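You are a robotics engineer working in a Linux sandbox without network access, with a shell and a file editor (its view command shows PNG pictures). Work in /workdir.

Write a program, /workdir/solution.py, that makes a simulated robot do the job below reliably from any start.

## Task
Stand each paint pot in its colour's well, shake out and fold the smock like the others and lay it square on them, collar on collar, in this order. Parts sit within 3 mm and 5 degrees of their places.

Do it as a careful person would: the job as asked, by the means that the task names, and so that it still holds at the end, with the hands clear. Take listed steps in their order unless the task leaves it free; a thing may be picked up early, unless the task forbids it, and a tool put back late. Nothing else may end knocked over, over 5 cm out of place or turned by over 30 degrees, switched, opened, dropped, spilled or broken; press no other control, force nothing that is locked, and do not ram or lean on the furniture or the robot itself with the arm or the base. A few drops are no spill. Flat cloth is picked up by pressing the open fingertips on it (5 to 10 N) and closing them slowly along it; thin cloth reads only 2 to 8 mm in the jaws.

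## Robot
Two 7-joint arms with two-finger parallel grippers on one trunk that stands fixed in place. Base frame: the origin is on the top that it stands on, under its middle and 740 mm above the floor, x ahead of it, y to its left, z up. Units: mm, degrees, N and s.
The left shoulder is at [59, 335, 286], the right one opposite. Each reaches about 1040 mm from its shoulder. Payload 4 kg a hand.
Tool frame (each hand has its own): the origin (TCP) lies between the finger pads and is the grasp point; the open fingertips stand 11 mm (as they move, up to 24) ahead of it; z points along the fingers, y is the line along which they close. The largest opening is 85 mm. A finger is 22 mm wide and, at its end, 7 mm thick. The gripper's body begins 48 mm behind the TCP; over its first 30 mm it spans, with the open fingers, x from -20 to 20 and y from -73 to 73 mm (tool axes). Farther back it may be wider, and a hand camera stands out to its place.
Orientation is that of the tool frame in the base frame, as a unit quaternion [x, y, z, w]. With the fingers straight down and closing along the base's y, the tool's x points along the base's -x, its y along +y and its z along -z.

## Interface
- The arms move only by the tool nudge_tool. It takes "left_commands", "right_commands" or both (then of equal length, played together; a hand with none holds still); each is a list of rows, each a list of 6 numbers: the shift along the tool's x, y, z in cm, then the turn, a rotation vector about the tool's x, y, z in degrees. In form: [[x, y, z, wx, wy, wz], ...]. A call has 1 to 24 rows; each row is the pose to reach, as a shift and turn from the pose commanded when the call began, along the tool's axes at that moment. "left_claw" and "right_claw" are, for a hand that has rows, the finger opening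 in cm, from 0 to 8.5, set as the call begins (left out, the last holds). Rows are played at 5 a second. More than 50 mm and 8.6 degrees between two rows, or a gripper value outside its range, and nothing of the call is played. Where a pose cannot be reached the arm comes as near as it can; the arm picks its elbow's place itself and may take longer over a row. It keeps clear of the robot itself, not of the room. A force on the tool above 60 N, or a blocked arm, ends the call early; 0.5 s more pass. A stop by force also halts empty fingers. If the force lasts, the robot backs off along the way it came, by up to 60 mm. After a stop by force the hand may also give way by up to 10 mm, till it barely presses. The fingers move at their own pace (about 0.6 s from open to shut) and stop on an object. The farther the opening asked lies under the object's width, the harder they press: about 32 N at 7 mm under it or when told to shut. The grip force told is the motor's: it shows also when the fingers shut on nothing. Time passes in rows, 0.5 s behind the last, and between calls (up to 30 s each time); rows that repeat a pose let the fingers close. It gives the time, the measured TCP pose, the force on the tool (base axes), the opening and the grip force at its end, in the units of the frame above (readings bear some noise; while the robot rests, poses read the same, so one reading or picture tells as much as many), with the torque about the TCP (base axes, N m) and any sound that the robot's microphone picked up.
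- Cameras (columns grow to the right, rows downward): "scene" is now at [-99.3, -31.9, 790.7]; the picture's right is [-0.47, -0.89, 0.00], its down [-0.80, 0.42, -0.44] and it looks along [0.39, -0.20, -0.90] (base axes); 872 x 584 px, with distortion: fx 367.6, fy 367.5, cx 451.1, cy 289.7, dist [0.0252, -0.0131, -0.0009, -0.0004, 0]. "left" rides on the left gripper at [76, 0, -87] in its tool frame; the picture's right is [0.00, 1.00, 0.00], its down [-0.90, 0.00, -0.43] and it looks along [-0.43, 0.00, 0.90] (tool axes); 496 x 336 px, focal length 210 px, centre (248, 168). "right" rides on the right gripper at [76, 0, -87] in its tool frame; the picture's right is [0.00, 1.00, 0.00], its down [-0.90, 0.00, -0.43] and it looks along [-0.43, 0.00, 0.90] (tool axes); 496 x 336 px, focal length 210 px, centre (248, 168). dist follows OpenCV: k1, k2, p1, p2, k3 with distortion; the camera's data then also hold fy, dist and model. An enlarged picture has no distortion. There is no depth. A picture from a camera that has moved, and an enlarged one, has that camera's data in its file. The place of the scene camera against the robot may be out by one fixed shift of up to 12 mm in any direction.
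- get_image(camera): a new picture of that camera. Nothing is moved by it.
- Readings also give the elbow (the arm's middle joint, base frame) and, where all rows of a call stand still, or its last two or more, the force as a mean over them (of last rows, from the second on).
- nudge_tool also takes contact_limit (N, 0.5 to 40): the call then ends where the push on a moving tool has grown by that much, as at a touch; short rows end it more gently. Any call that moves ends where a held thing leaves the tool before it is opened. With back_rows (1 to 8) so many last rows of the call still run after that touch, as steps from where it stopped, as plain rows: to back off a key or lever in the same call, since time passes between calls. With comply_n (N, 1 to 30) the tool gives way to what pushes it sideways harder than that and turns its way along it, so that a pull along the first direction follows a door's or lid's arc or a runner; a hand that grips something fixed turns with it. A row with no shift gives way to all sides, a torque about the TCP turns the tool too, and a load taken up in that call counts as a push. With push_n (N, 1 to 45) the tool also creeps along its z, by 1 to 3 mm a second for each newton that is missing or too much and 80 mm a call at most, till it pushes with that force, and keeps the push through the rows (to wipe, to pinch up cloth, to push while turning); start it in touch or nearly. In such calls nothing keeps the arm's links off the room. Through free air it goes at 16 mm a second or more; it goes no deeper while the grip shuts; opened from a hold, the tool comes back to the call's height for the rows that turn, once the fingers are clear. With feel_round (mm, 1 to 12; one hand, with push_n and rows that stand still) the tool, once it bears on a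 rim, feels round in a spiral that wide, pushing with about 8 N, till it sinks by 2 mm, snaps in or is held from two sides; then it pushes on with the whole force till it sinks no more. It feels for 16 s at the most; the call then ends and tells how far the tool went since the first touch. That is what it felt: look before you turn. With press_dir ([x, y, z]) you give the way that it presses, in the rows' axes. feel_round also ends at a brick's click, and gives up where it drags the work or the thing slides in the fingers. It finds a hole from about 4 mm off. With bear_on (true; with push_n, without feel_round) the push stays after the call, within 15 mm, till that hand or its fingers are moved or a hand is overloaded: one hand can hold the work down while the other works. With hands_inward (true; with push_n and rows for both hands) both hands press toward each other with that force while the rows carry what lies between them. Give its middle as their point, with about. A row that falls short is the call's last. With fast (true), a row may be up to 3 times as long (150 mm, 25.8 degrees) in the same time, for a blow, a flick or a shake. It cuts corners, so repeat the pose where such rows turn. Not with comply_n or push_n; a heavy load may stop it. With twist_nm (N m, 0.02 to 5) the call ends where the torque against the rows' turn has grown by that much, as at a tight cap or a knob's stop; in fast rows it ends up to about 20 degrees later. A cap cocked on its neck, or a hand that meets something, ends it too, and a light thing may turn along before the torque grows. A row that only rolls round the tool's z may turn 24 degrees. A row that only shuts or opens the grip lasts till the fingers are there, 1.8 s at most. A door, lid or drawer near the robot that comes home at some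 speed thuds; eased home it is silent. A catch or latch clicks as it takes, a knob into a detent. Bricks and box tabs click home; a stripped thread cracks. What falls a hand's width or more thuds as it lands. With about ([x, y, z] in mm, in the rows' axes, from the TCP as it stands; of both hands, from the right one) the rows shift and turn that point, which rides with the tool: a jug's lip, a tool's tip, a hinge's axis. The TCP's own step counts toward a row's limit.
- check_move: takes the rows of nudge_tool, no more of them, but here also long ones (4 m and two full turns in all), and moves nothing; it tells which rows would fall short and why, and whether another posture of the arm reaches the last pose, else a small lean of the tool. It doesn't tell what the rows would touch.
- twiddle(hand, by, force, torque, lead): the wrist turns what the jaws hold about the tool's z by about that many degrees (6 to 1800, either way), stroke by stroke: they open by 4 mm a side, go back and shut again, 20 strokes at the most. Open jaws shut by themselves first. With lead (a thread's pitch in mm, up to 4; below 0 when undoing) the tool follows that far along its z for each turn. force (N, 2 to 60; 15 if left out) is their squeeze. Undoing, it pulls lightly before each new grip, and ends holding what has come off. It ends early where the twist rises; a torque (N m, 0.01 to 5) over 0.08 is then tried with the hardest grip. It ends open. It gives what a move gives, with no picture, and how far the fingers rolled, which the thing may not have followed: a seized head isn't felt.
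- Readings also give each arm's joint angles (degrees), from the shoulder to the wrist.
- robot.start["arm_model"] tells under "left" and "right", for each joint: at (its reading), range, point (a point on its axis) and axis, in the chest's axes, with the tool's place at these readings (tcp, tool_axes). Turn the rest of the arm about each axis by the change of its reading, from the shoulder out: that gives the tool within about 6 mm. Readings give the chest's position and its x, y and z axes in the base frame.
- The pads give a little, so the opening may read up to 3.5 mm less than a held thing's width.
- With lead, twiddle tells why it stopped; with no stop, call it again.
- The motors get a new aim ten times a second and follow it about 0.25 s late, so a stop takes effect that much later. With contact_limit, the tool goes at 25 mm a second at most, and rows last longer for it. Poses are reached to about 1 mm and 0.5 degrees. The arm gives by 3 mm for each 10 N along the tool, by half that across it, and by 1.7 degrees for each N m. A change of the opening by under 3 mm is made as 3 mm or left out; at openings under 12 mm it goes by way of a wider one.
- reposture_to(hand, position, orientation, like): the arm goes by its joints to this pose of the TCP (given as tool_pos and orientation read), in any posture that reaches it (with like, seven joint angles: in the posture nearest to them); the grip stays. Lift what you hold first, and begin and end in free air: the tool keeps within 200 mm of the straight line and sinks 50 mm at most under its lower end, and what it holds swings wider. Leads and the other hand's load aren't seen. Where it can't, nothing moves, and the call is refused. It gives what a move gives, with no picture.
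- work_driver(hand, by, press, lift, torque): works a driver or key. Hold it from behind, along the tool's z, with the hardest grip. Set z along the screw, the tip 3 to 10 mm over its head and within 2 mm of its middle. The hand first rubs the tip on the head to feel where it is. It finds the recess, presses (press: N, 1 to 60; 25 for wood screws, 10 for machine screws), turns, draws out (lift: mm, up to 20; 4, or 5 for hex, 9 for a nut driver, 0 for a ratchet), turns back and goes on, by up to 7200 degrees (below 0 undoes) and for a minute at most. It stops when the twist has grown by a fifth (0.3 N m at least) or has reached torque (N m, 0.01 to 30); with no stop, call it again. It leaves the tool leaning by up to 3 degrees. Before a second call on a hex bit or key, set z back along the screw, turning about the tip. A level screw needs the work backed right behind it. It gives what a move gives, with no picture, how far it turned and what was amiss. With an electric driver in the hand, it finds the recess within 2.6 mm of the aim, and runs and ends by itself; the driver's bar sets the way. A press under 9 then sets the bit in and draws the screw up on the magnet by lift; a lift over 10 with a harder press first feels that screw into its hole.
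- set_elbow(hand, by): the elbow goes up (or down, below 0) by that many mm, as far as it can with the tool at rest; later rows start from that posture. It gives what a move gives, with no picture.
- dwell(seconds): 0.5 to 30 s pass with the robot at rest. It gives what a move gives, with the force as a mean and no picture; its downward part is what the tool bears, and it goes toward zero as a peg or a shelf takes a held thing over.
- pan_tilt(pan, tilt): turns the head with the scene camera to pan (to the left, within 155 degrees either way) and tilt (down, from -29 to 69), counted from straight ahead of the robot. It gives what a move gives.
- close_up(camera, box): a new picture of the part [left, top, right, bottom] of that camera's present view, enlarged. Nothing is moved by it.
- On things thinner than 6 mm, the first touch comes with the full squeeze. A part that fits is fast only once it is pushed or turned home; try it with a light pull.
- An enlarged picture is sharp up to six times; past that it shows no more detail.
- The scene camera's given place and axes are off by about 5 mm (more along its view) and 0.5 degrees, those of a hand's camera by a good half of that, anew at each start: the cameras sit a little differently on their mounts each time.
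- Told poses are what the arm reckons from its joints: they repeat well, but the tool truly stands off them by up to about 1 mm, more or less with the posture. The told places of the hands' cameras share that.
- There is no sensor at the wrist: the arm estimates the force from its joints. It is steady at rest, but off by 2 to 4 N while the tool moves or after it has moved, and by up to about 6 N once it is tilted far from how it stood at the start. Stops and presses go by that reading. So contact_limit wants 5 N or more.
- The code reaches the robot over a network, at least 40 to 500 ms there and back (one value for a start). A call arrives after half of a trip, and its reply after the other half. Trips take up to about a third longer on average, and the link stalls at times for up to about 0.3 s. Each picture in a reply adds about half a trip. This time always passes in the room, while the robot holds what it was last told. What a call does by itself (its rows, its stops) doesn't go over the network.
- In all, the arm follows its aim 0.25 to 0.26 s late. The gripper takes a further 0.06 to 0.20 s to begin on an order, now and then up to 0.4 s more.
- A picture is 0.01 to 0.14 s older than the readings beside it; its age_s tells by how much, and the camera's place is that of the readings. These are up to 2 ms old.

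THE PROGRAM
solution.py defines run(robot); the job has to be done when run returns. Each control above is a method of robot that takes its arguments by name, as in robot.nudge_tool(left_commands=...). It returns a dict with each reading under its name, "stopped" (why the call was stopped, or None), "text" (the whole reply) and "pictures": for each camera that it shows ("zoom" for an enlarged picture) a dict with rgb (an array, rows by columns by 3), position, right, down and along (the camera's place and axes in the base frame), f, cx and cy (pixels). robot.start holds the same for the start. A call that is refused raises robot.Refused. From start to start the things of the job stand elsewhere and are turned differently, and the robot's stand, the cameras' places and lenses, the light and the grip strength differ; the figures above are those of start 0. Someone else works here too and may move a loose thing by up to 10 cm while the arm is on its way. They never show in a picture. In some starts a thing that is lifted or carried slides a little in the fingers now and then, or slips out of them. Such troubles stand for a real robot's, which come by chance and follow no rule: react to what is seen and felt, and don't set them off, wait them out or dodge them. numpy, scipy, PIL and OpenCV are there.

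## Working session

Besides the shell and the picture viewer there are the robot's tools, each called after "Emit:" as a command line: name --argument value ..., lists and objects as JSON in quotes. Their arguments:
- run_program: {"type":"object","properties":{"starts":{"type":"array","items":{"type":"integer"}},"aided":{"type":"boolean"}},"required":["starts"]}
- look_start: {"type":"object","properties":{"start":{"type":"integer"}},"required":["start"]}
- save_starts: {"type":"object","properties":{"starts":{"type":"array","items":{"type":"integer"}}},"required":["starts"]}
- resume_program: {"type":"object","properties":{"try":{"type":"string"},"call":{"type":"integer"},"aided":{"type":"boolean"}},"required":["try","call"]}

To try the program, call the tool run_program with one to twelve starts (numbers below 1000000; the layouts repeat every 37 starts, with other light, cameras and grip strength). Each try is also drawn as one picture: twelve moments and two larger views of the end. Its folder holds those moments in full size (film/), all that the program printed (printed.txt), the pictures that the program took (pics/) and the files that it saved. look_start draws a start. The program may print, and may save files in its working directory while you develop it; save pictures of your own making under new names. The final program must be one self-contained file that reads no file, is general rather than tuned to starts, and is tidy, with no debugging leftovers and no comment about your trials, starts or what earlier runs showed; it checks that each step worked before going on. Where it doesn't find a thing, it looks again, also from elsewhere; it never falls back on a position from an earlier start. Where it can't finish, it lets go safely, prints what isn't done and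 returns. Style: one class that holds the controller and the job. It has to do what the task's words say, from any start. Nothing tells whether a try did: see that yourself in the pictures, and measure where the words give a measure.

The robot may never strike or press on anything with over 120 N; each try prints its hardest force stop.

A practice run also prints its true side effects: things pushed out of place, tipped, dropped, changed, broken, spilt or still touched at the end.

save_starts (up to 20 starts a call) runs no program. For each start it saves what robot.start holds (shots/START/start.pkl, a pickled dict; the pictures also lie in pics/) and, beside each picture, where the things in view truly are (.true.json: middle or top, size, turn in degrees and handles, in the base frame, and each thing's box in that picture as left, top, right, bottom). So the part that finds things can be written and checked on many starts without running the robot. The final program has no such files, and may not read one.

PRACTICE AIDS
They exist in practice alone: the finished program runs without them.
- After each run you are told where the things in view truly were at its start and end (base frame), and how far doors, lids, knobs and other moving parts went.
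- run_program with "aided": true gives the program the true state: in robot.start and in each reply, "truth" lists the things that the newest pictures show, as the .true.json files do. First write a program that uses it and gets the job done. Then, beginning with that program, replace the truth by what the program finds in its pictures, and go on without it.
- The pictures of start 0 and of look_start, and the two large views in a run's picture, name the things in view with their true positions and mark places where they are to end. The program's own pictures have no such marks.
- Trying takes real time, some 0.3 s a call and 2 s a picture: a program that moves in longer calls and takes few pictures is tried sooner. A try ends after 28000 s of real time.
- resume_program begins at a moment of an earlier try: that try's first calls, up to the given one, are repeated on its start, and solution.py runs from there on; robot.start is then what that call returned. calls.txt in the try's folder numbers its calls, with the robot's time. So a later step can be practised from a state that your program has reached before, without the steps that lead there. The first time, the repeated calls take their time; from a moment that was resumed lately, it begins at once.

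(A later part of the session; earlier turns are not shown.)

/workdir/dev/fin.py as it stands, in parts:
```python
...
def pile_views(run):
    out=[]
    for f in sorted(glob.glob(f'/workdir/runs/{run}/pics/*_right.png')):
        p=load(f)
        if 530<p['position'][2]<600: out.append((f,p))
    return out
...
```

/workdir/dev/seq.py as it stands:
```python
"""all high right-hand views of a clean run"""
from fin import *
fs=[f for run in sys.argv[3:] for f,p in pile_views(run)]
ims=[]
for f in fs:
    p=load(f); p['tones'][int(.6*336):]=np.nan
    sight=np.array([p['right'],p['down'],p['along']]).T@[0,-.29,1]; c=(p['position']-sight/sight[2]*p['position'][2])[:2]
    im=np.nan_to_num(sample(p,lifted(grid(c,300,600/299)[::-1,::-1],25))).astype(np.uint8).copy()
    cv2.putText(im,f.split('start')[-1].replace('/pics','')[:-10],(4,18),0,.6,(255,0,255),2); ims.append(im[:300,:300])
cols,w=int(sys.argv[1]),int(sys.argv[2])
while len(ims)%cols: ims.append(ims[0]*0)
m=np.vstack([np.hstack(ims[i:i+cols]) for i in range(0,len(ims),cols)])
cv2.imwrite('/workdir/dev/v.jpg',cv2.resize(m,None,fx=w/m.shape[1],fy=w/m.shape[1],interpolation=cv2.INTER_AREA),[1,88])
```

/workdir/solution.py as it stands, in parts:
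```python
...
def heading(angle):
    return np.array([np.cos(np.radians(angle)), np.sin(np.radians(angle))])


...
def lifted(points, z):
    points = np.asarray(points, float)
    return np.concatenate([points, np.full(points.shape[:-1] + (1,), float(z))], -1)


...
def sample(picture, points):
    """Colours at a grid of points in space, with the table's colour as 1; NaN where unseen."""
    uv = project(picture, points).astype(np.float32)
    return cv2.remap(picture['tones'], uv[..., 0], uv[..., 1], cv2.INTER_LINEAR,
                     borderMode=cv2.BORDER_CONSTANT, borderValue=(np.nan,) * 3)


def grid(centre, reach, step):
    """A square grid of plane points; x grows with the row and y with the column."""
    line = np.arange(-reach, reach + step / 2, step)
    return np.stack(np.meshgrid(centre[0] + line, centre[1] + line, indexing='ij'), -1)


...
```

Emit:
run_program --starts '[271,272,273,274,275,277,279,281,287,290,292,293]'

```text
start 271: the program ran to its end; ended at 1884 s after 747 calls; force stops 0; side effects: none; picture: runs/053_start271/film.png
truly, at the start (base frame, mm): paint pot middle [400.0, 258.0, 19.0], turned 10.0 degrees; paint pot middle [490.0, 59.0, 32.0], turned -112.0 degrees; paint pot middle [415.0, 47.0, 32.0], turned 100.0 degrees; paint pot middle [482.0, 149.0, 32.0], turned 125.0 degrees; paint pot middle [415.0, 115.0, 32.0], turned 150.0 degrees; yellow painting smock middle [94.0, -647.0, 32.0], its own corners (two of the hem, then the upper outer ends) [[79.0, -725.0, 1.0], [88.0, -652.0, 1.0], [201.0, -623.0, 1.0], [6.0, -681.0, 1.0]], the middle of its top edge [136.0, -571.0, 5.0], 21% lying open; pots board middle [370.0, 115.0, 5.0], turned 90.0 degrees; beech pot holder middle [288.0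, 115.0, 18.0], turned 90.0 degrees; folded smock middle [394.0, -645.0, 40.0], turned 95.0 degrees
truly, at the end (base frame, mm): paint pot middle [260.0, 57.0, 40.0], turned 37.0 degrees; paint pot middle [259.0, 115.0, 40.0], turned -96.0 degrees; paint pot middle [259.0, 172.0, 40.0], turned 108.0 degrees; paint pot middle [320.0, 56.0, 40.0], turned 125.0 degrees; paint pot middle [319.0, 173.0, 40.0], turned 165.0 degrees; yellow painting smock middle [407.0, -638.0, 64.0], its own corners (two of the hem, then the upper outer ends) [[314.0, -683.0, 68.0], [310.0, -598.0, 62.0], [346.0, -570.0, 67.0], [373.0, -620.0, 77.0]], the middle of its top edge [299.0, -633.0, 55.0], 27% lying open; folded smock middle [392.0, -642.0, 40.0], turned 94.0 degrees
Done.

start 272: the program ran to its end; ended at 700 s after 366 calls; force stops 0; side effects: none; picture: runs/053_start272/film.png
truly, at the start (base frame, mm): paint pot middle [263.0, 240.0, 23.0], turned -1.0 degrees; paint pot middle [400.0, 36.0, 32.0], turned -79.0 degrees; paint pot middle [385.0, -75.0, 18.0], turned 4.0 degrees; paint pot middle [382.0, 99.0, 32.0], turned 125.0 degrees; paint pot middle [315.0, 65.0, 32.0], turned 150.0 degrees; yellow painting smock middle [-29.0, -670.0, 32.0], its own corners (two of the hem, then the upper outer ends) [[-40.0, -749.0, 1.0], [-34.0, -676.0, 1.0], [78.0, -641.0, 1.0], [-115.0, -709.0, 1.0]], the middle of its top edge [10.0, -593.0, 5.0], 21% lying open; folded smock middle [306.0, -709.0, 40.0], turned 95.0 degrees; pots board middle [270.0, 65.0, 5.0], turned 90.0 degrees; folded smock middle [294.0, -716.0, 19.0], turned 92.0 degrees
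truly, at the end (base frame, mm): paint pot middle [157.0, 8.0, 40.0], turned -1.0 degrees; paint pot middle [157.0, 65.0, 40.0], turned -57.0 degrees; paint pot middle [157.0, 124.0, 40.0], turned -157.0 degrees; paint pot middle [217.0, 8.0, 40.0], turned 110.0 degrees; paint pot middle [217.0, 123.0, 40.0], turned 165.0 degrees; yellow painting smock middle [306.0, -704.0, 64.0], its own corners (two of the hem, then the upper outer ends) [[203.0, -746.0, 56.0], [217.0, -691.0, 62.0], [238.0, -653.0, 70.0], [285.0, -674.0, 72.0]], the middle of its top edge [196.0, -717.0, 53.0], 26% lying open
Done.

start 273: the program ran to its end; ended at 646 s after 362 calls; force stops 0; side effects: none; picture: runs/053_start273/film.png
truly, at the start (base frame, mm): paint pot middle [391.0, 155.0, 19.0], turned 6.0 degrees; paint pot middle [516.0, -11.0, 32.0], turned -74.0 degrees; paint pot middle [510.0, -129.0, 19.0], turned -179.0 degrees; paint pot middle [511.0, 64.0, 32.0], turned -150.0 degrees; paint pot middle [419.0, -12.0, 32.0], turned -49.0 degrees; yellow painting smock middle [104.0, -760.0, 32.0], its own corners (two of the hem, then the upper outer ends) [[107.0, -839.0, 1.0], [100.0, -767.0, 1.0], [203.0, -711.0, 1.0], [26.0, -814.0, 1.0]], the middle of its top edge [127.0, -677.0, 5.0], 21% lying open; folded smock middle [387.0, -671.0, 40.0], turned 87.0 degrees; folded smock middle [377.0, -671.0, 19.0], turned 84.0 degrees; smock board middle [381.0, -676.0, 5.0], turned 85.0 degrees; pots board middle [370.0, 15.0, 5.0], turned 90.0 degrees; beech pot holder middle [288.0, 15.0, 18.0], turned 90.0 degrees
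truly, at the end (base frame, mm): paint pot middle [259.0, -42.0, 40.0], turned -2.0 degrees; paint pot middle [259.0, 16.0, 40.0], turned -44.0 degrees; paint pot middle [258.0, 74.0, 40.0], turned -55.0 degrees; paint pot middle [318.0, -43.0, 40.0], turned -150.0 degrees; paint pot middle [319.0, 73.0, 40.0], turned -34.0 degrees; yellow painting smock middle [397.0, -671.0, 65.0], its own corners (two of the hem, then the upper outer ends) [[299.0, -691.0, 64.0], [344.0, -622.0, 56.0], [333.0, -614.0, 54.0], [361.0, -664.0, 76.0]], the middle of its top edge [279.0, -670.0, 51.0], 29% lying open; folded smock middle [390.0, -669.0, 40.0], turned 88.0 degrees; folded smock middle [380.0, -670.0, 19.0], turned 85.0 degrees; smock board middle [385.0, -673.0, 5.0], turned 87.0 degrees
Done.

start 274: the program ran to its end; ended at 728 s after 394 calls; force stops 0; side effects: none; picture: runs/053_start274/film.png
truly, at the start (base frame, mm): paint pot middle [354.0, 149.0, 23.0], turned 57.0 degrees; paint pot middle [423.0, -30.0, 32.0], turned -94.0 degrees; paint pot middle [460.0, -104.0, 32.0], turned -28.0 degrees; paint pot middle [516.0, 45.0, 19.0], turned 90.0 degrees; paint pot middle [365.0, -35.0, 32.0], turned 150.0 degrees; yellow painting smock middle [41.0, -785.0, 32.0], its own corners (two of the hem, then the upper outer ends) [[70.0, -859.0, 1.0], [40.0, -793.0, 1.0], [120.0, -707.0, 1.0], [-15.0, -861.0, 1.0]], the middle of its top edge [36.0, -699.0, 5.0], 20% lying open; pots board middle [320.0, -35.0, 5.0], turned 90.0 degrees; folded smock middle [373.0, -779.0, 40.0], turned 93.0 degrees; folded smock middle [361.0, -785.0, 19.0], turned 91.0 degrees; smock board middle [368.0, -784.0, 5.0], turned 92.0 degrees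; beech pot holder middle [238.0, -35.0, 18.0], turned 90.0 degrees
truly, at the end (base frame, mm): paint pot middle [209.0, -92.0, 40.0], turned 56.0 degrees; paint pot middle [209.0, -35.0, 40.0], turned -79.0 degrees; paint pot middle [208.0, 24.0, 40.0], turned -13.0 degrees; paint pot middle [269.0, -93.0, 40.0], turned 103.0 degrees; paint pot middle [269.0, 23.0, 40.0], turned 165.0 degrees; yellow painting smock middle [386.0, -779.0, 64.0], its own corners (two of the hem, then the upper outer ends) [[294.0, -813.0, 52.0], [322.0, -745.0, 55.0], [313.0, -720.0, 59.0], [342.0, -761.0, 63.0]], the middle of its top edge [262.0, -792.0, 52.0], 30% lying open
Done.

start 275: the program ran to its end; ended at 553 s after 315 calls; force stops 0; side effects: none; picture: runs/053_start275/film.png
truly, at the start (base frame, mm): paint pot middle [376.0, 251.0, 23.0], turned -27.0 degrees; paint pot middle [514.0, 85.0, 32.0], turned 41.0 degrees; paint pot middle [415.0, 47.0, 32.0], turned 100.0 degrees; paint pot middle [494.0, 186.0, 32.0], turned -157.0 degrees; paint pot middle [415.0, 115.0, 32.0], turned 150.0 degrees; yellow painting smock middle [99.0, -614.0, 32.0], its own corners (two of the hem, then the upper outer ends) [[107.0, -693.0, 1.0], [95.0, -621.0, 1.0], [195.0, -561.0, 1.0], [24.0, -672.0, 1.0]], the middle of its top edge [117.0, -530.0, 5.0], 21% lying open; pots board middle [370.0, 115.0, 5.0], turned 90.0 degrees; beech pot holder middle [288.0, 115.0, 18.0], turned 90.0 degrees
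truly, at the end (base frame, mm): paint pot middle [257.0, 58.0, 40.0], turned -27.0 degrees; paint pot middle [257.0, 116.0, 40.0], turned 56.0 degrees; paint pot middle [258.0, 174.0, 40.0], turned 100.0 degrees; paint pot middle [318.0, 57.0, 40.0], turned -158.0 degrees; paint pot middle [317.0, 174.0, 40.0], turned 165.0 degrees; yellow painting smock middle [401.0, -623.0, 66.0], its own corners (two of the hem, then the upper outer ends) [[281.0, -648.0, 56.0], [349.0, -562.0, 59.0], [354.0, -547.0, 63.0], [354.0, -583.0, 81.0]], the middle of its top edge [289.0, -596.0, 52.0], 27% lying open; folded smock middle [395.0, -624.0, 40.0], turned 80.0 degrees
Done.

start 277: the program ran to its end; ended at 673 s after 365 calls; force stops 0; side effects: none; picture: runs/053_start277/film.png
truly, at the start (base frame, mm): paint pot middle [444.0, 63.0, 18.0], turned 6.0 degrees; paint pot middle [509.0, -183.0, 32.0], turned 104.0 degrees; paint pot middle [401.0, -170.0, 32.0], turned -110.0 degrees; paint pot middle [501.0, -55.0, 32.0], turned -117.0 degrees; paint pot middle [389.0, -80.0, 32.0], turned 177.0 degrees; yellow painting smock middle [103.0, -833.0, 32.0], its own corners (two of the hem, then the upper outer ends) [[125.0, -909.0, 1.0], [101.0, -841.0, 1.0], [189.0, -764.0, 1.0], [40.0, -903.0, 1.0]], the middle of its top edge [107.0, -747.0, 5.0], 20% lying open; pots board middle [370.0, -85.0, 5.0], turned 90.0 degrees; folded smock middle [394.0, -787.0, 40.0], turned 93.0 degrees; folded smock middle [383.0, -793.0, 19.0], turned 91.0 degrees; smock board middle [389.0, -792.0, 5.0], turned 92.0 degrees; beech pot holder middle [288.0, -85.0, 18.0], turned 90.0 degrees
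truly, at the end (base frame, mm): paint pot middle [257.0, -142.0, 40.0], turned -58.0 degrees; paint pot middle [256.0, -83.0, 40.0], turned 135.0 degrees; paint pot middle [256.0, -25.0, 40.0], turned -95.0 degrees; paint pot middle [317.0, -140.0, 40.0], turned -117.0 degrees; paint pot middle [316.0, -24.0, 40.0], turned -168.0 degrees; yellow painting smock middle [392.0, -787.0, 64.0], its own corners (two of the hem, then the upper outer ends) [[300.0, -836.0, 66.0], [303.0, -746.0, 55.0], [374.0, -805.0, 56.0], [340.0, -767.0, 73.0]], the middle of its top edge [279.0, -775.0, 51.0], 28% lying open; folded smock middle [392.0, -785.0, 40.0], turned 93.0 degrees; folded smock middle [381.0, -791.0, 19.0], turned 90.0 degrees
Done.

start 279: the program ran to its end; ended at 1609 s after 654 calls; force stops 0; side effects: none; picture: runs/053_start279/film.png
truly, at the start (base frame, mm): paint pot middle [339.0, 244.0, 32.0], turned -33.0 degrees; paint pot middle [461.0, 121.0, 18.0], turned -94.0 degrees; paint pot middle [315.0, 97.0, 32.0], turned 100.0 degrees; paint pot middle [407.0, 241.0, 32.0], turned -88.0 degrees; paint pot middle [315.0, 165.0, 32.0], turned 150.0 degrees; yellow painting smock middle [-49.0, -615.0, 32.0], its own corners (two of the hem, then the upper outer ends) [[-58.0, -694.0, 1.0], [-54.0, -621.0, 1.0], [57.0, -584.0, 1.0], [-134.0, -656.0, 1.0]], the middle of its top edge [-12.0, -537.0, 5.0], 20% lying open; pots board middle [270.0, 165.0, 5.0], turned 90.0 degrees; beech pot holder middle [188.0, 165.0, 18.0], turned 90.0 degrees; folded smock middle [299.0, -530.0, 40.0], turned 88.0 degrees; folded smock middle [289.0, -530.0, 19.0], turned 85.0 degrees; smock board middle [294.0, -534.0, 5.0], turned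 87.0 degrees
truly, at the end (base frame, mm): paint pot middle [150.0, 107.0, 40.0], turned -20.0 degrees; paint pot middle [153.0, 164.0, 40.0], turned -146.0 degrees; paint pot middle [155.0, 223.0, 40.0], turned 8.0 degrees; paint pot middle [209.0, 105.0, 40.0], turned -105.0 degrees; paint pot middle [215.0, 221.0, 40.0], turned 151.0 degrees; yellow painting smock middle [317.0, -523.0, 64.0], its own corners (two of the hem, then the upper outer ends) [[212.0, -583.0, 61.0], [228.0, -453.0, 58.0], [257.0, -494.0, 67.0], [272.0, -497.0, 79.0]], the middle of its top edge [205.0, -527.0, 52.0], 29% lying open; folded smock middle [311.0, -527.0, 40.0], turned 91.0 degrees; folded smock middle [301.0, -531.0, 19.0], turned 89.0 degrees; smock board middle [306.0, -532.0, 5.0], turned 90.0 degrees
Done.

start 281: the program ran to its end; ended at 1821 s after 840 calls; force stops 0; side effects: none; picture: runs/053_start281/film.png
truly, at the start (base frame, mm): paint pot middle [351.0, 61.0, 18.0], turned -6.0 degrees; paint pot middle [464.0, -116.0, 18.0], turned -86.0 degrees; paint pot middle [347.0, -156.0, 32.0], turned -144.0 degrees; paint pot middle [465.0, -24.0, 19.0], turned 98.0 degrees; paint pot middle [280.0, -98.0, 32.0], turned -90.0 degrees; yellow painting smock middle [-34.0, -864.0, 32.0], its own corners (two of the hem, then the upper outer ends) [[-1.0, -936.0, 1.0], [-35.0, -871.0, 1.0], [41.0, -782.0, 1.0], [-86.0, -942.0, 1.0]], the middle of its top edge [-43.0, -778.0, 5.0], 20% lying open; folded smock middle [300.0, -748.0, 40.0], turned 84.0 degrees; pots board middle [270.0, -85.0, 5.0], turned 90.0 degrees; folded smock middle [290.0, -745.0, 19.0], turned 81.0 degrees; smock board middle [295.0, -752.0, 5.0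], turned 83.0 degrees; beech pot holder middle [188.0, -85.0, 18.0], turned 90.0 degrees
truly, at the end (base frame, mm): paint pot middle [163.0, -134.0, 40.0], turned -79.0 degrees; paint pot middle [159.0, -77.0, 40.0], turned -89.0 degrees; paint pot middle [154.0, -19.0, 40.0], turned -123.0 degrees; paint pot middle [223.0, -129.0, 40.0], turned 166.0 degrees; paint pot middle [214.0, -15.0, 40.0], turned -70.0 degrees; yellow painting smock middle [308.0, -742.0, 66.0], its own corners (two of the hem, then the upper outer ends) [[204.0, -774.0, 65.0], [260.0, -678.0, 52.0], [268.0, -655.0, 55.0], [235.0, -731.0, 62.0]], the middle of its top edge [195.0, -707.0, 52.0], 29% lying open; folded smock middle [299.0, -746.0, 40.0], turned 85.0 degrees; folded smock middle [289.0, -744.0, 19.0], turned 82.0 degrees
Not done: the smock does not lie neatly folded on the pile.

start 287: the program ran to its end; ended at 1167 s after 540 calls; force stops 0; side effects: none; picture: runs/053_start287/film.png
truly, at the start (base frame, mm): paint pot middle [209.0, 293.0, 18.0], turned -138.0 degrees; paint pot middle [383.0, 171.0, 32.0], turned 94.0 degrees; paint pot middle [330.0, 114.0, 32.0], turned 145.0 degrees; paint pot middle [289.0, 290.0, 32.0], turned 48.0 degrees; paint pot middle [282.0, 162.0, 32.0], turned -165.0 degrees; yellow painting smock middle [583.0, -631.0, 32.0], its own corners (two of the hem, then the upper outer ends) [[616.0, -703.0, 2.0], [582.0, -638.0, 1.0], [658.0, -549.0, 1.0], [531.0, -710.0, 1.0]], the middle of its top edge [574.0, -545.0, 5.0], 21% lying open; folded smock middle [756.0, -346.0, 40.0], turned 139.0 degrees; folded smock middle [752.0, -359.0, 19.0], turned 137.0 degrees; smock board middle [756.0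, -353.0, 5.0], turned 138.0 degrees; pots board middle [251.0, 130.0, 5.0], turned 135.0 degrees; beech pot holder middle [193.0, 72.0, 18.0], turned 135.0 degrees
truly, at the end (base frame, mm): paint pot middle [212.0, 16.0, 40.0], turned 170.0 degrees; paint pot middle [171.0, 57.0, 40.0], turned 123.0 degrees; paint pot middle [131.0, 99.0, 40.0], turned 159.0 degrees; paint pot middle [255.0, 57.0, 40.0], turned -13.0 degrees; paint pot middle [174.0, 140.0, 40.0], turned -151.0 degrees; yellow painting smock middle [757.0, -334.0, 65.0], its own corners (two of the hem, then the upper outer ends) [[723.0, -420.0, 59.0], [681.0, -315.0, 65.0], [663.0, -334.0, 59.0], [712.0, -390.0, 57.0]], the middle of its top edge [675.0, -414.0, 52.0], 28% lying open; folded smock middle [748.0, -345.0, 40.0], turned 140.0 degrees
Done.

start 290: the program ran to its end; ended at 742 s after 340 calls; force stops 0; side effects: none; picture: runs/053_start290/film.png
truly, at the start (base frame, mm): paint pot middle [415.0, -17.0, 32.0], turned 50.0 degrees; paint pot middle [492.0, -115.0, 32.0], turned -110.0 degrees; paint pot middle [524.0, -231.0, 19.0], turned 5.0 degrees; paint pot middle [482.0, -9.0, 32.0], turned 179.0 degrees; paint pot middle [391.0, -96.0, 32.0], turned -5.0 degrees; yellow painting smock middle [88.0, -866.0, 32.0], its own corners (two of the hem, then the upper outer ends) [[77.0, -944.0, 1.0], [83.0, -872.0, 1.0], [195.0, -838.0, 1.0], [2.0, -904.0, 1.0]], the middle of its top edge [128.0, -789.0, 5.0], 21% lying open; beech pot holder middle [288.0, -85.0, 18.0], turned 90.0 degrees; pots board middle [370.0, -85.0, 5.0], turned 90.0 degrees; folded smock middle [401.0, -806.0, 40.0], turned 91.0 degrees
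truly, at the end (base frame, mm): paint pot middle [259.0, -143.0, 40.0], turned 50.0 degrees; paint pot middle [259.0, -86.0, 40.0], turned -95.0 degrees; paint pot middle [258.0, -28.0, 40.0], turned 72.0 degrees; paint pot middle [318.0, -143.0, 40.0], turned 179.0 degrees; paint pot middle [319.0, -27.0, 40.0], turned 11.0 degrees; yellow painting smock middle [407.0, -801.0, 64.0], its own corners (two of the hem, then the upper outer ends) [[317.0, -871.0, 57.0], [334.0, -749.0, 55.0], [375.0, -763.0, 59.0], [350.0, -781.0, 72.0]], the middle of its top edge [287.0, -789.0, 52.0], 30% lying open; folded smock middle [398.0, -802.0, 40.0], turned 91.0 degrees
Done.

start 292: the program ran to its end; ended at 791 s after 361 calls; force stops 0; side effects: none; picture: runs/053_start292/film.png
truly, at the start (base frame, mm): paint pot middle [243.0, 137.0, 23.0], turned -120.0 degrees; paint pot middle [410.0, -101.0, 32.0], turned 98.0 degrees; paint pot middle [415.0, -156.0, 32.0], turned -95.0 degrees; paint pot middle [418.0, 59.0, 19.0], turned 179.0 degrees; paint pot middle [315.0, -85.0, 32.0], turned 150.0 degrees; yellow painting smock middle [-14.0, -861.0, 32.0], its own corners (two of the hem, then the upper outer ends) [[0.0, -939.0, 1.0], [-17.0, -868.0, 1.0], [79.0, -801.0, 1.0], [-84.0, -924.0, 1.0]], the middle of its top edge [-1.0, -776.0, 5.0], 20% lying open; folded smock middle [303.0, -836.0, 40.0], turned 79.0 degrees; folded smock middle [294.0, -834.0, 19.0], turned 76.0 degrees; smock board middle [297.0, -840.0, 5.0], turned 78.0 degrees; pots board middle [270.0, -85.0, 5.0], turned 90.0 degrees
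truly, at the end (base frame, mm): paint pot middle [159.0, -144.0, 40.0], turned -148.0 degrees; paint pot middle [159.0, -85.0, 40.0], turned 113.0 degrees; paint pot middle [159.0, -27.0, 40.0], turned -80.0 degrees; paint pot middle [219.0, -143.0, 40.0], turned 34.0 degrees; paint pot middle [218.0, -27.0, 40.0], turned 165.0 degrees; yellow painting smock middle [311.0, -839.0, 65.0], its own corners (two of the hem, then the upper outer ends) [[194.0, -898.0, 57.0], [242.0, -780.0, 72.0], [263.0, -773.0, 76.0], [266.0, -813.0, 81.0]], the middle of its top edge [208.0, -799.0, 54.0], 27% lying open
Done.

start 293: the program ran to its end; ended at 582 s after 319 calls; force stops 0; side effects: none; picture: runs/053_start293/film.png
truly, at the start (base frame, mm): paint pot middle [382.0, 56.0, 23.0], turned 16.0 degrees; paint pot middle [515.0, -179.0, 32.0], turned 119.0 degrees; paint pot middle [415.0, -153.0, 32.0], turned 100.0 degrees; paint pot middle [492.0, -20.0, 32.0], turned -150.0 degrees; paint pot middle [440.0, -94.0, 32.0], turned 95.0 degrees; yellow painting smock middle [91.0, -886.0, 32.0], its own corners (two of the hem, then the upper outer ends) [[103.0, -964.0, 1.0], [88.0, -893.0, 1.0], [186.0, -828.0, 1.0], [19.0, -947.0, 1.0]], the middle of its top edge [106.0, -801.0, 5.0], 21% lying open; folded smock middle [400.0, -798.0, 40.0], turned 76.0 degrees; folded smock middle [390.0, -797.0, 19.0], turned 74.0 degrees; smock board middle [393.0, -801.0, 5.0], turned 75.0 degrees; pots board middle [370.0, -85.0, 5.0], turned 90.0 degrees; beech pot holder middle [288.0, -85.0, 18.0], turned 90.0 degrees
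truly, at the end (base frame, mm): paint pot middle [257.0, -142.0, 40.0], turned 16.0 degrees; paint pot middle [257.0, -84.0, 40.0], turned 149.0 degrees; paint pot middle [257.0, -26.0, 40.0], turned 130.0 degrees; paint pot middle [317.0, -142.0, 40.0], turned -151.0 degrees; paint pot middle [317.0, -26.0, 40.0], turned 111.0 degrees; yellow painting smock middle [407.0, -794.0, 63.0], its own corners (two of the hem, then the upper outer ends) [[297.0, -803.0, 65.0], [333.0, -711.0, 66.0], [366.0, -721.0, 75.0], [376.0, -787.0, 67.0]], the middle of its top edge [297.0, -773.0, 63.0], 28% lying open; folded smock middle [399.0, -794.0, 40.0], turned 77.0 degrees; folded smock middle [389.0, -793.0, 19.0], turned 75.0 degrees
Done.
```

```bash
cd /workdir; cp solution.py sol_053_capped.py; cd dev; python meas.py 4 1800 $(for s in 271 272 273 274 275 277 279 281 287 290 292 293; do echo 053_start$s; done)
```

```text
start271 751 768 pile [183. 216.] smock [202. 223.] past edges [15. -4.  4. 11.] least side [ 0. -2.] stick 9.0 turn 4.2 collar [16. -2.]
      own box [200. 226.] pct [188. 213.] rows [168. 186. 185. 186. 188. 190. 197. 199. 199. 192. 144.]
start272 345 365 pile [182. 213.] smock [182. 223.] past edges [-1. 11.  1. -1.] least side [-4. -4.] stick 4.0 turn -0.0 collar [-4. 10.]
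      own box [185. 225.] pct [176. 214.] rows [151. 171. 175. 176. 178. 180. 183. 184. 185. 183. 174.]
start273 345 362 pile [183. 217.] smock [200. 237.] past edges [ 1. 12. 16.  8.] least side [-2. -7.] stick 8.0 turn -2.6 collar [-4. 14.]
      own box [203. 240.] pct [192. 222.] rows [171. 167. 181. 184. 189. 194. 200. 199. 201. 202. 189.]
start274 378 395 pile [182. 215.] smock [198. 241.] past edges [ 1. 13. 15. 13.] least side [-3.  3.] stick 7.0 turn -2.0 collar [-14.  12.]
      own box [198. 243.] pct [188. 226.] rows [185. 184. 184. 187. 190. 194. 193. 194. 197. 191. 162.]
start275 296 314 pile [183. 216.] smock [190. 231.] past edges [4. 9. 3. 6.] least side [-3. -6.] stick 5.0 turn 0.2 collar [12. 12.]
      own box [192. 234.] pct [180. 218.] rows [158. 171. 179. 179. 182. 182. 188. 190. 185. 187. 168.]
start277 347 367 pile [183. 216.] smock [198. 223.] past edges [ 3.  9. 12. -2.] least side [-36. -17.] stick 12.0 turn 2.1 collar [18. 18.]
      own box [201. 225.] pct [185. 210.] rows [153. 150. 172. 173. 180. 183. 189. 192. 194. 200. 184.]
start279 652 671 pile [184. 217.] smock [209. 231.] past edges [11.  9. 13.  5.] least side [ 5. -3.] stick 14.0 turn -2.0 collar [ 6. 12.]
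      own box [219. 230.] pct [196. 213.] rows [175. 184. 187. 188. 191. 196. 205. 208. 208. 206. 187.]
start281 839 858 pile [183. 214.] smock [193. 233.] past edges [ 8. 12.  2.  7.] least side [-1. -3.] stick 5.0 turn 3.2 collar [30. 12.]
      own box [199. 235.] pct [186. 219.] rows [166. 184. 179. 181. 185. 187. 196. 196. 190. 192. 178.]
start287 537 553 pile [182. 215.] smock [202. 229.] past edges [ 8.  2. 11. 12.] least side [1. 1.] stick 7.0 turn -0.3 collar [10. 10.]
      own box [204. 231.] pct [192. 217.] rows [168. 185. 185. 185. 187. 194. 201. 203. 204. 203. 157.]
start290 325 344 pile [183. 215.] smock [196. 234.] past edges [ 9. 10.  4.  9.] least side [ -1. -10.] stick 6.0 turn 2.4 collar [16. 14.]
      own box [199. 236.] pct [188. 222.] rows [175. 168. 186. 186. 187. 190. 192. 194. 196. 197. 185.]
start292 346 364 pile [183. 215.] smock [194. 221.] past edges [-3.  2. 14.  4.] least side [-6.  0.] stick 11.0 turn -1.6 collar [20. 10.]
      own box [196. 223.] pct [184. 209.] rows [168. 172. 177. 179. 182. 184. 187. 189. 195. 194. 163.]
start293 300 318 pile [183. 216.] smock [204. 228.] past edges [ 8.  7. 12.  5.] least side [-2. -0.] stick 9.0 turn -0.2 collar [-2.  0.]
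      own box [206. 230.] pct [191. 214.] rows [166. 178. 182. 184. 188. 192. 201. 205. 204. 191. 161.]
```

View /workdir/dev/v.jpg

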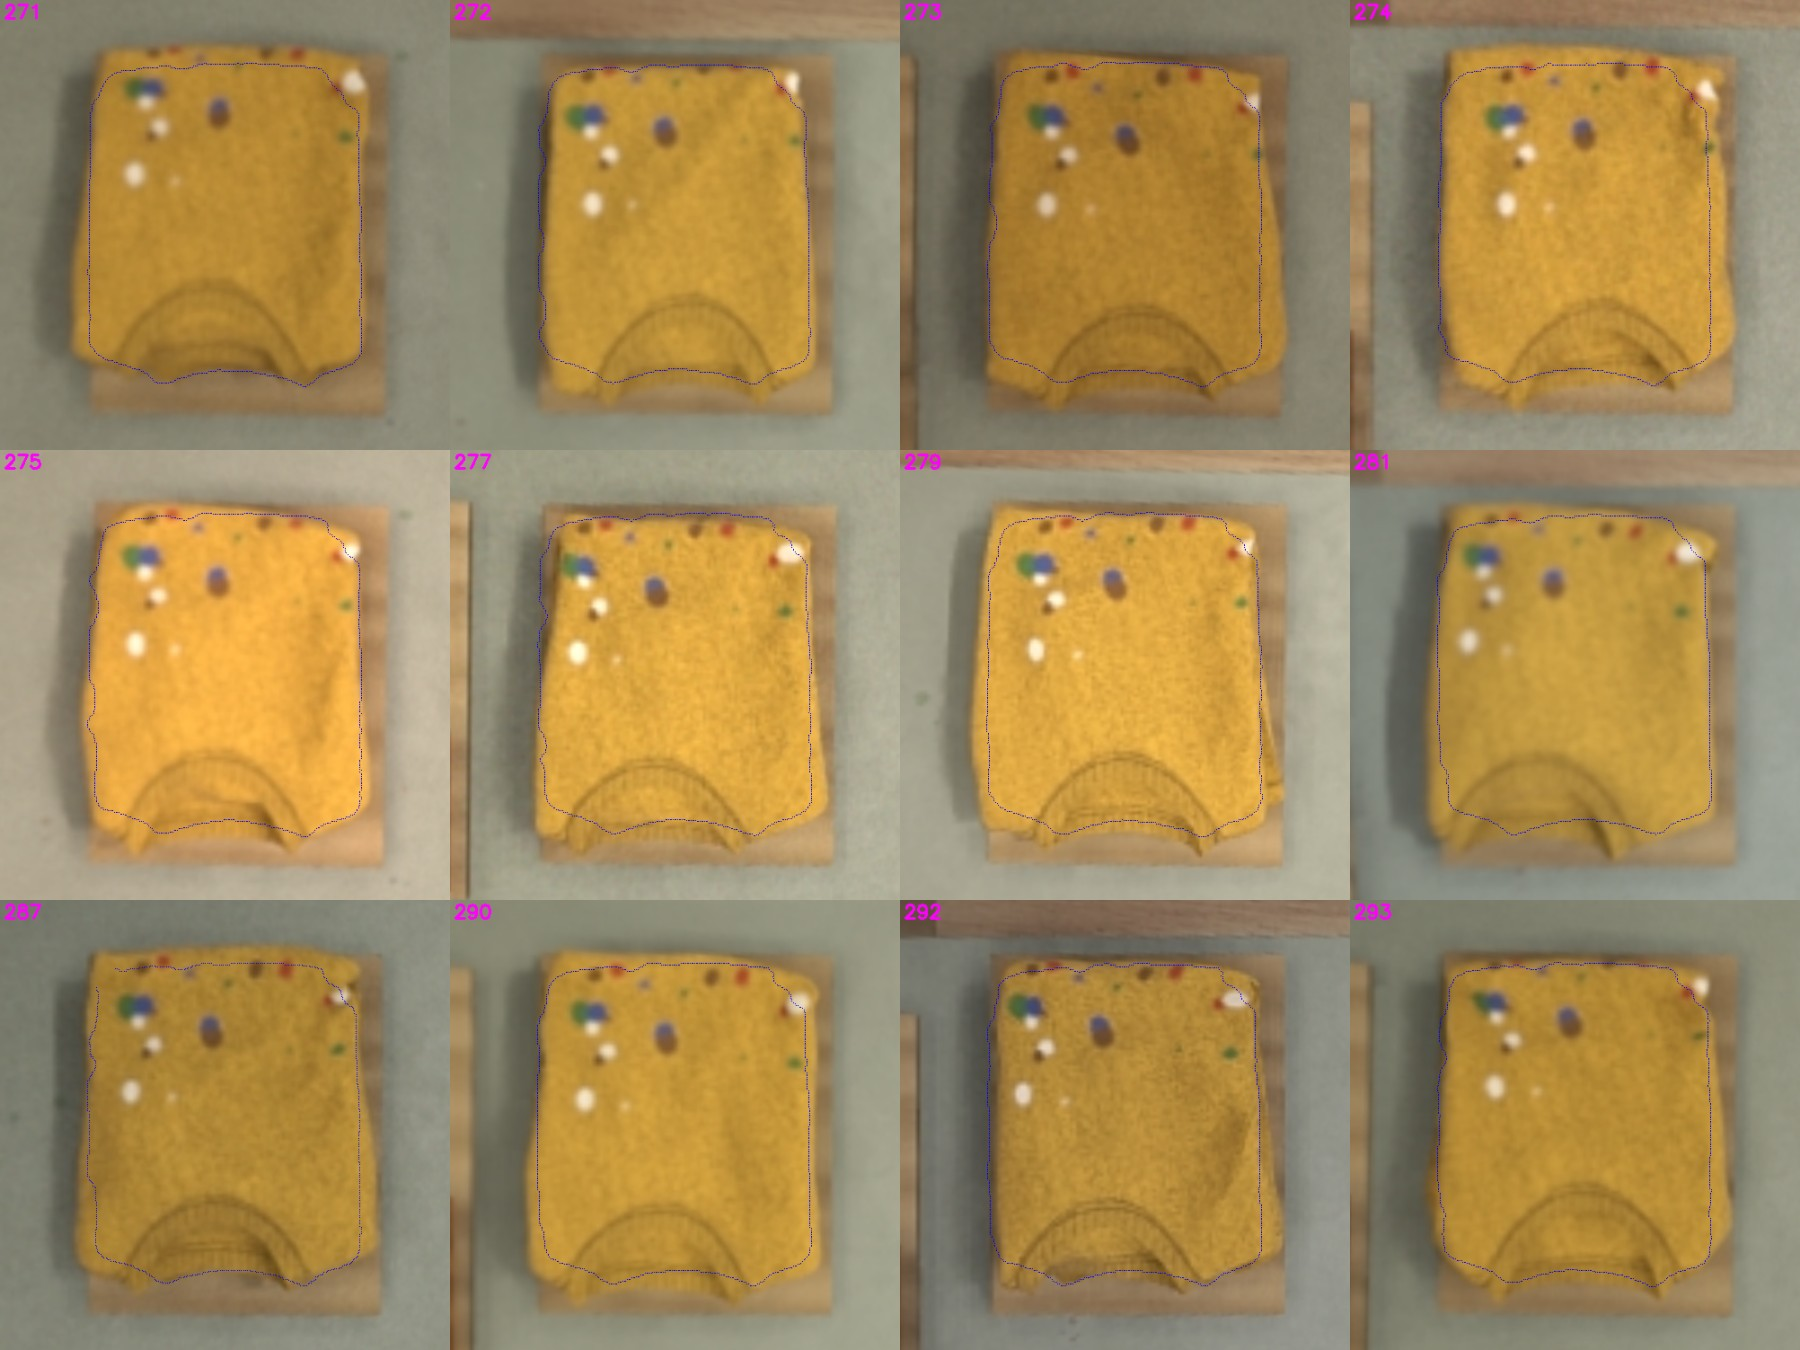

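```bash
cd /workdir; cp sol_053.py solution.py; diff solution.py runs/053_start293/solution.py; python dev/lint.py solution.py; python -c "import solution; print(solution.run)"; grep -n -i "open(\|import \|truth\|start [0-9]\|print(" solution.py; cd dev; python - <<'E'
from fin import *
ims=[]
num=lambda f:int(f.split('/')[-1].split('_')[0])
for s in (271,272,273,274,275,277,279,281,287,290,292,293):
    f,p=max(pile_views(f'053_start{s}'),key=lambda v:num(v[0]))
    im=cv2.resize(cv2.imread(f)[55:145,195:301],(300,255),interpolation=cv2.INTER_CUBIC); cv2.putText(im,str(s),(4,18),0,.6,(255,0,255),2); ims.append(im)
top=np.vstack([np.hstack(ims[:6]),np.hstack(ims[6:])])
f,p=[v for v in pile_views('053_start279') if num(v[0])==671][0]
c=p['position'][:2]+heading(-90)*42
z=np.nan_to_num(sample(p,lifted(grid(c,150,.5)[::-1,::-1],62))).astype(np.uint8)[:600,:600].copy()
for k in range(0,600,20): cv2.line(z,(k,590),(k,600),(255,0,0),1)
cv2.imwrite('v1.jpg',np.vstack([top,np.hstack([z,np.zeros((600,1200,3),np.uint8)])]),[1,92])
E
python seq.py 10 1900 053_start281
```

```text
7a8
> import time
14a16
> BEGAN = time.time()
1476c1478
<             if not found:
---
>             if not found or time.time() - BEGAN > 6400:
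1638c1640
<             if self.stacked or norm(self.pile[:2] - self.pile_home[:2]) > 80:
---
>             if self.stacked or norm(self.pile[:2] - self.pile_home[:2]) > 80 or time.time() - BEGAN > 5000:
unused globals {'run'}
missing attrs set()
unused methods {'run', '__init__'}
long lines []
<function run at 0x7f39c62456c0>
7:import itertools
9:import cv2
10:import numpy as np
11:from scipy.interpolate import CubicHermiteSpline
12:from scipy.optimize import least_squares
13:from scipy.spatial.transform import Rotation
1362:    def lay_open(self):
1495:                    self.lay_open()
1620:                self.lay_open()
1646:            print('The table and the wells were not found.')
1681:            print(f'Stopped early: {error}')
1683:        print(f'Not done: {"; ".join(self.undone())}.' if self.undone() else 'Done.')
```

View /workdir/dev/v1.jpg

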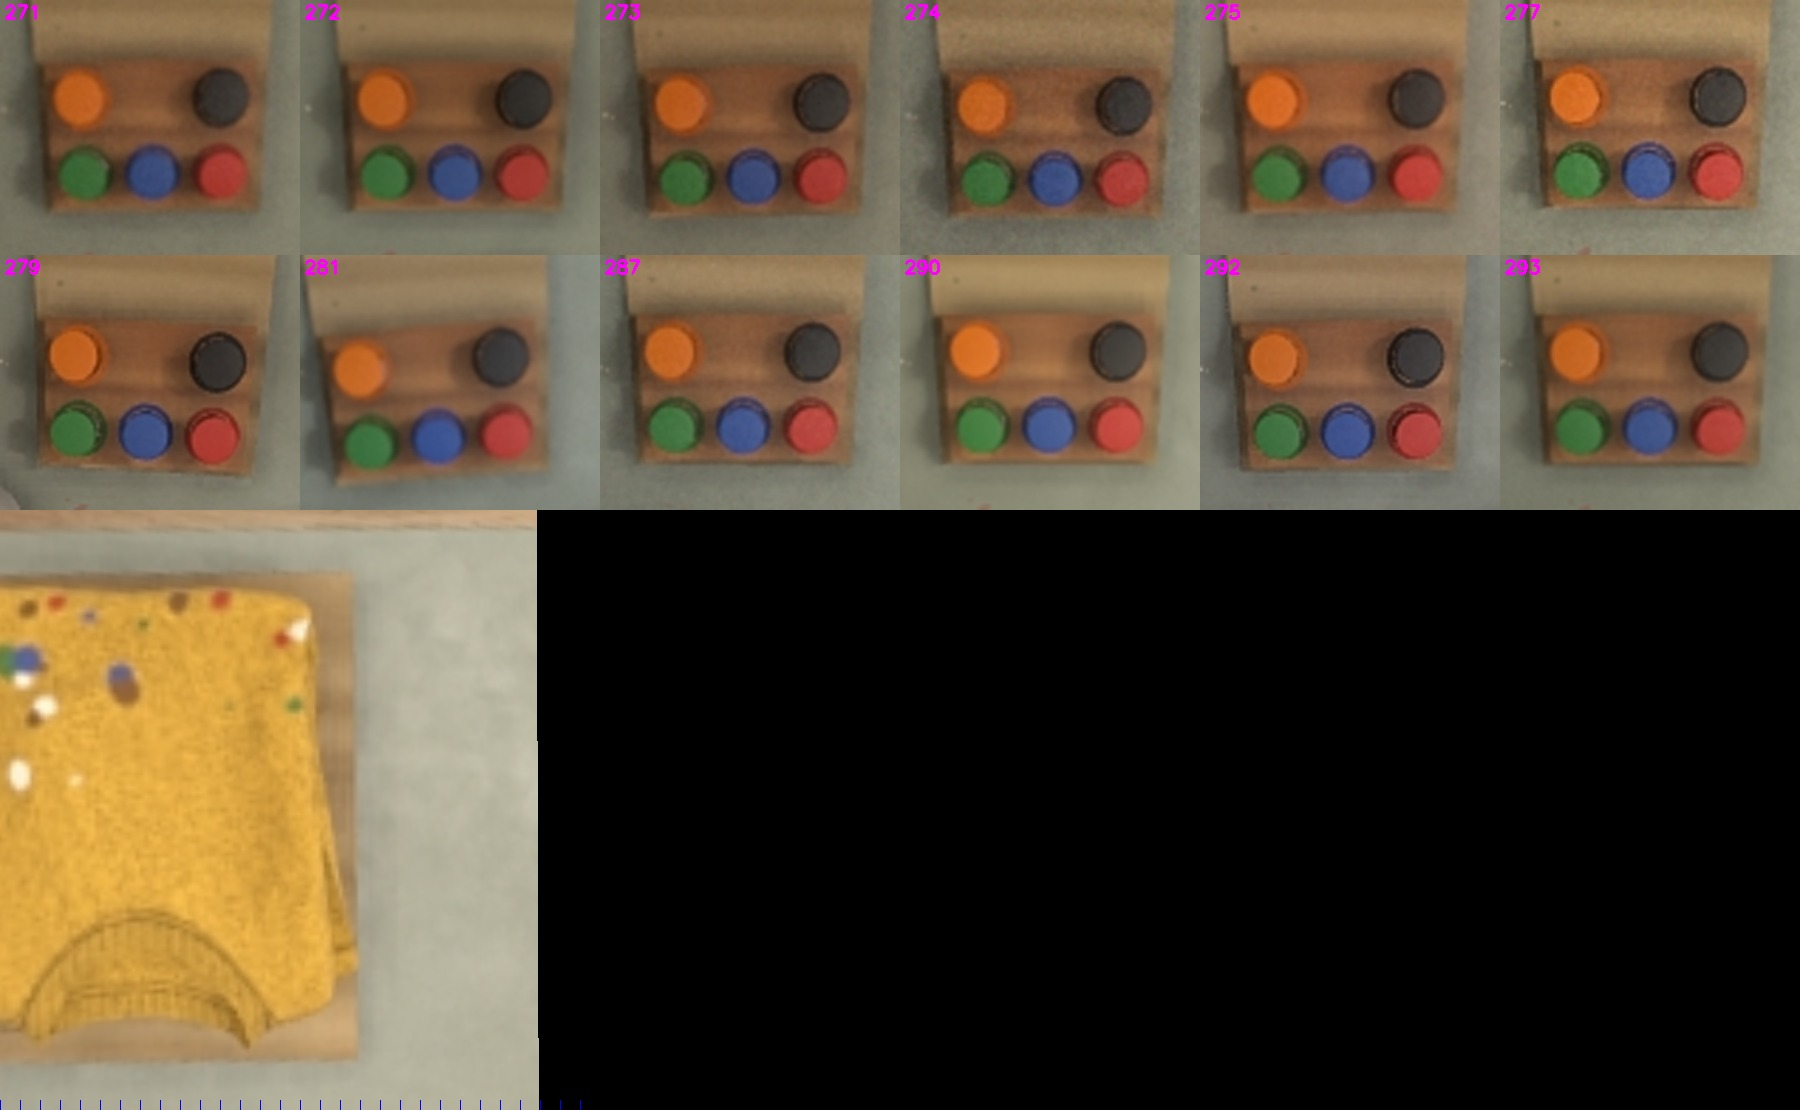

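View /workdir/dev/v.jpg

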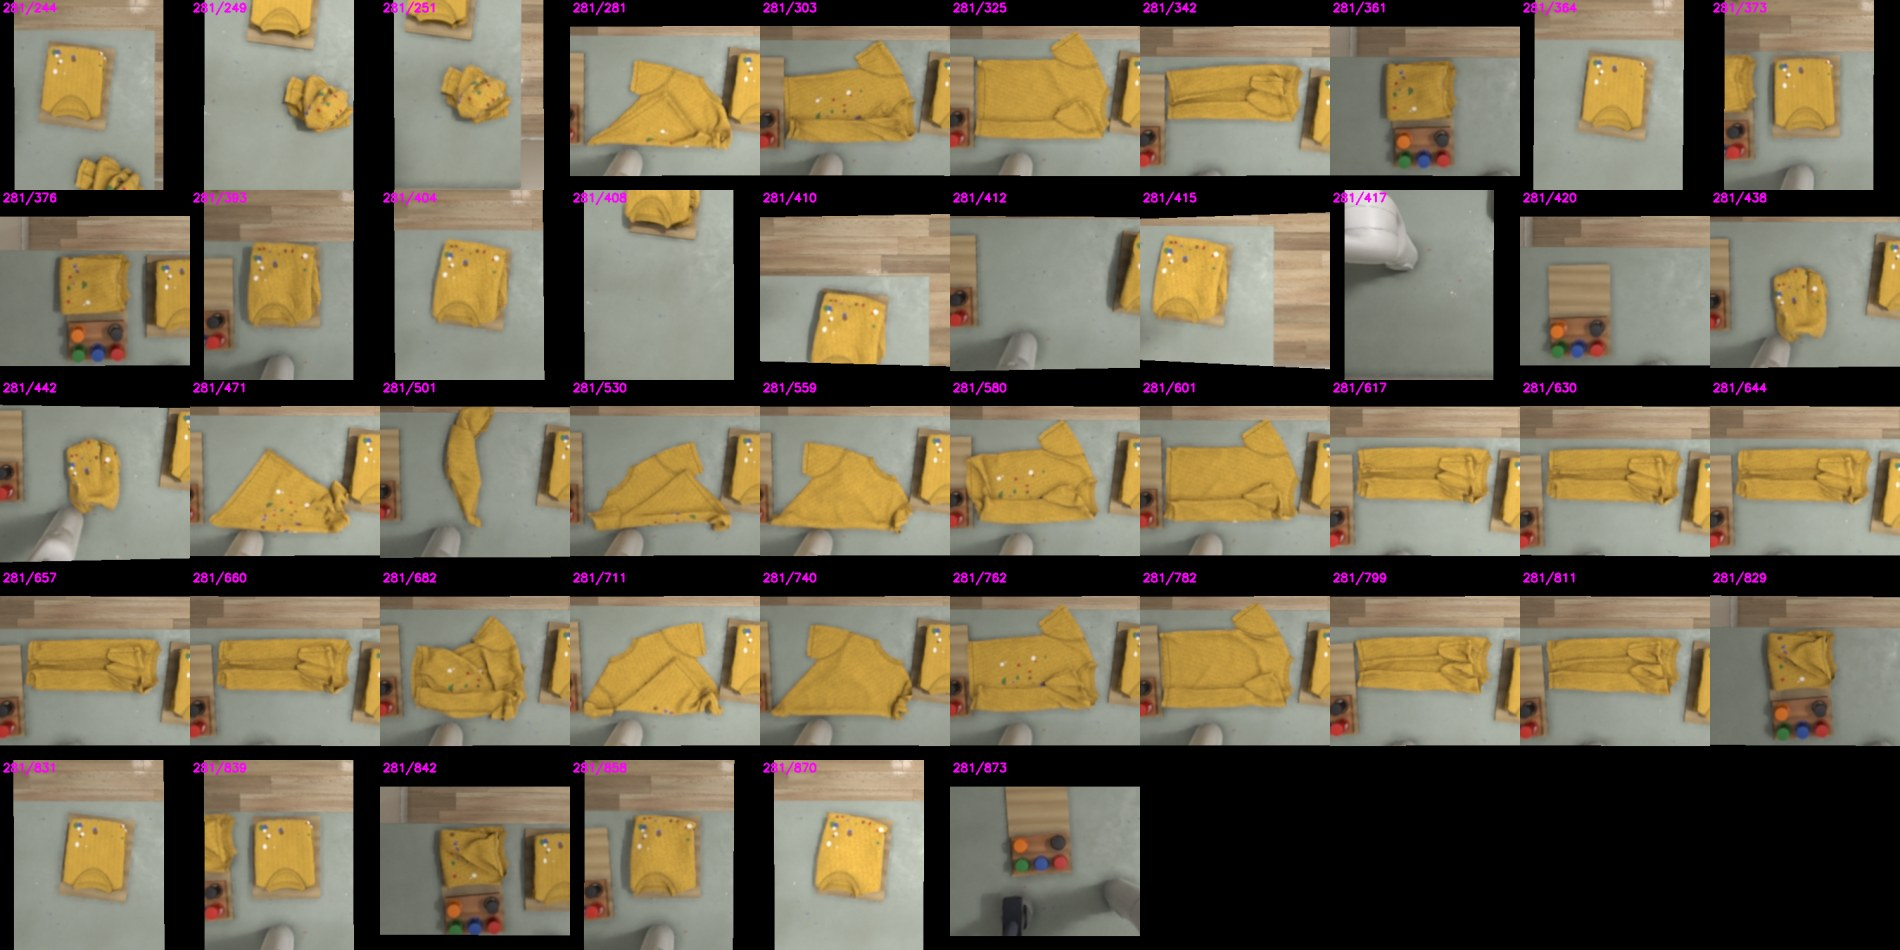

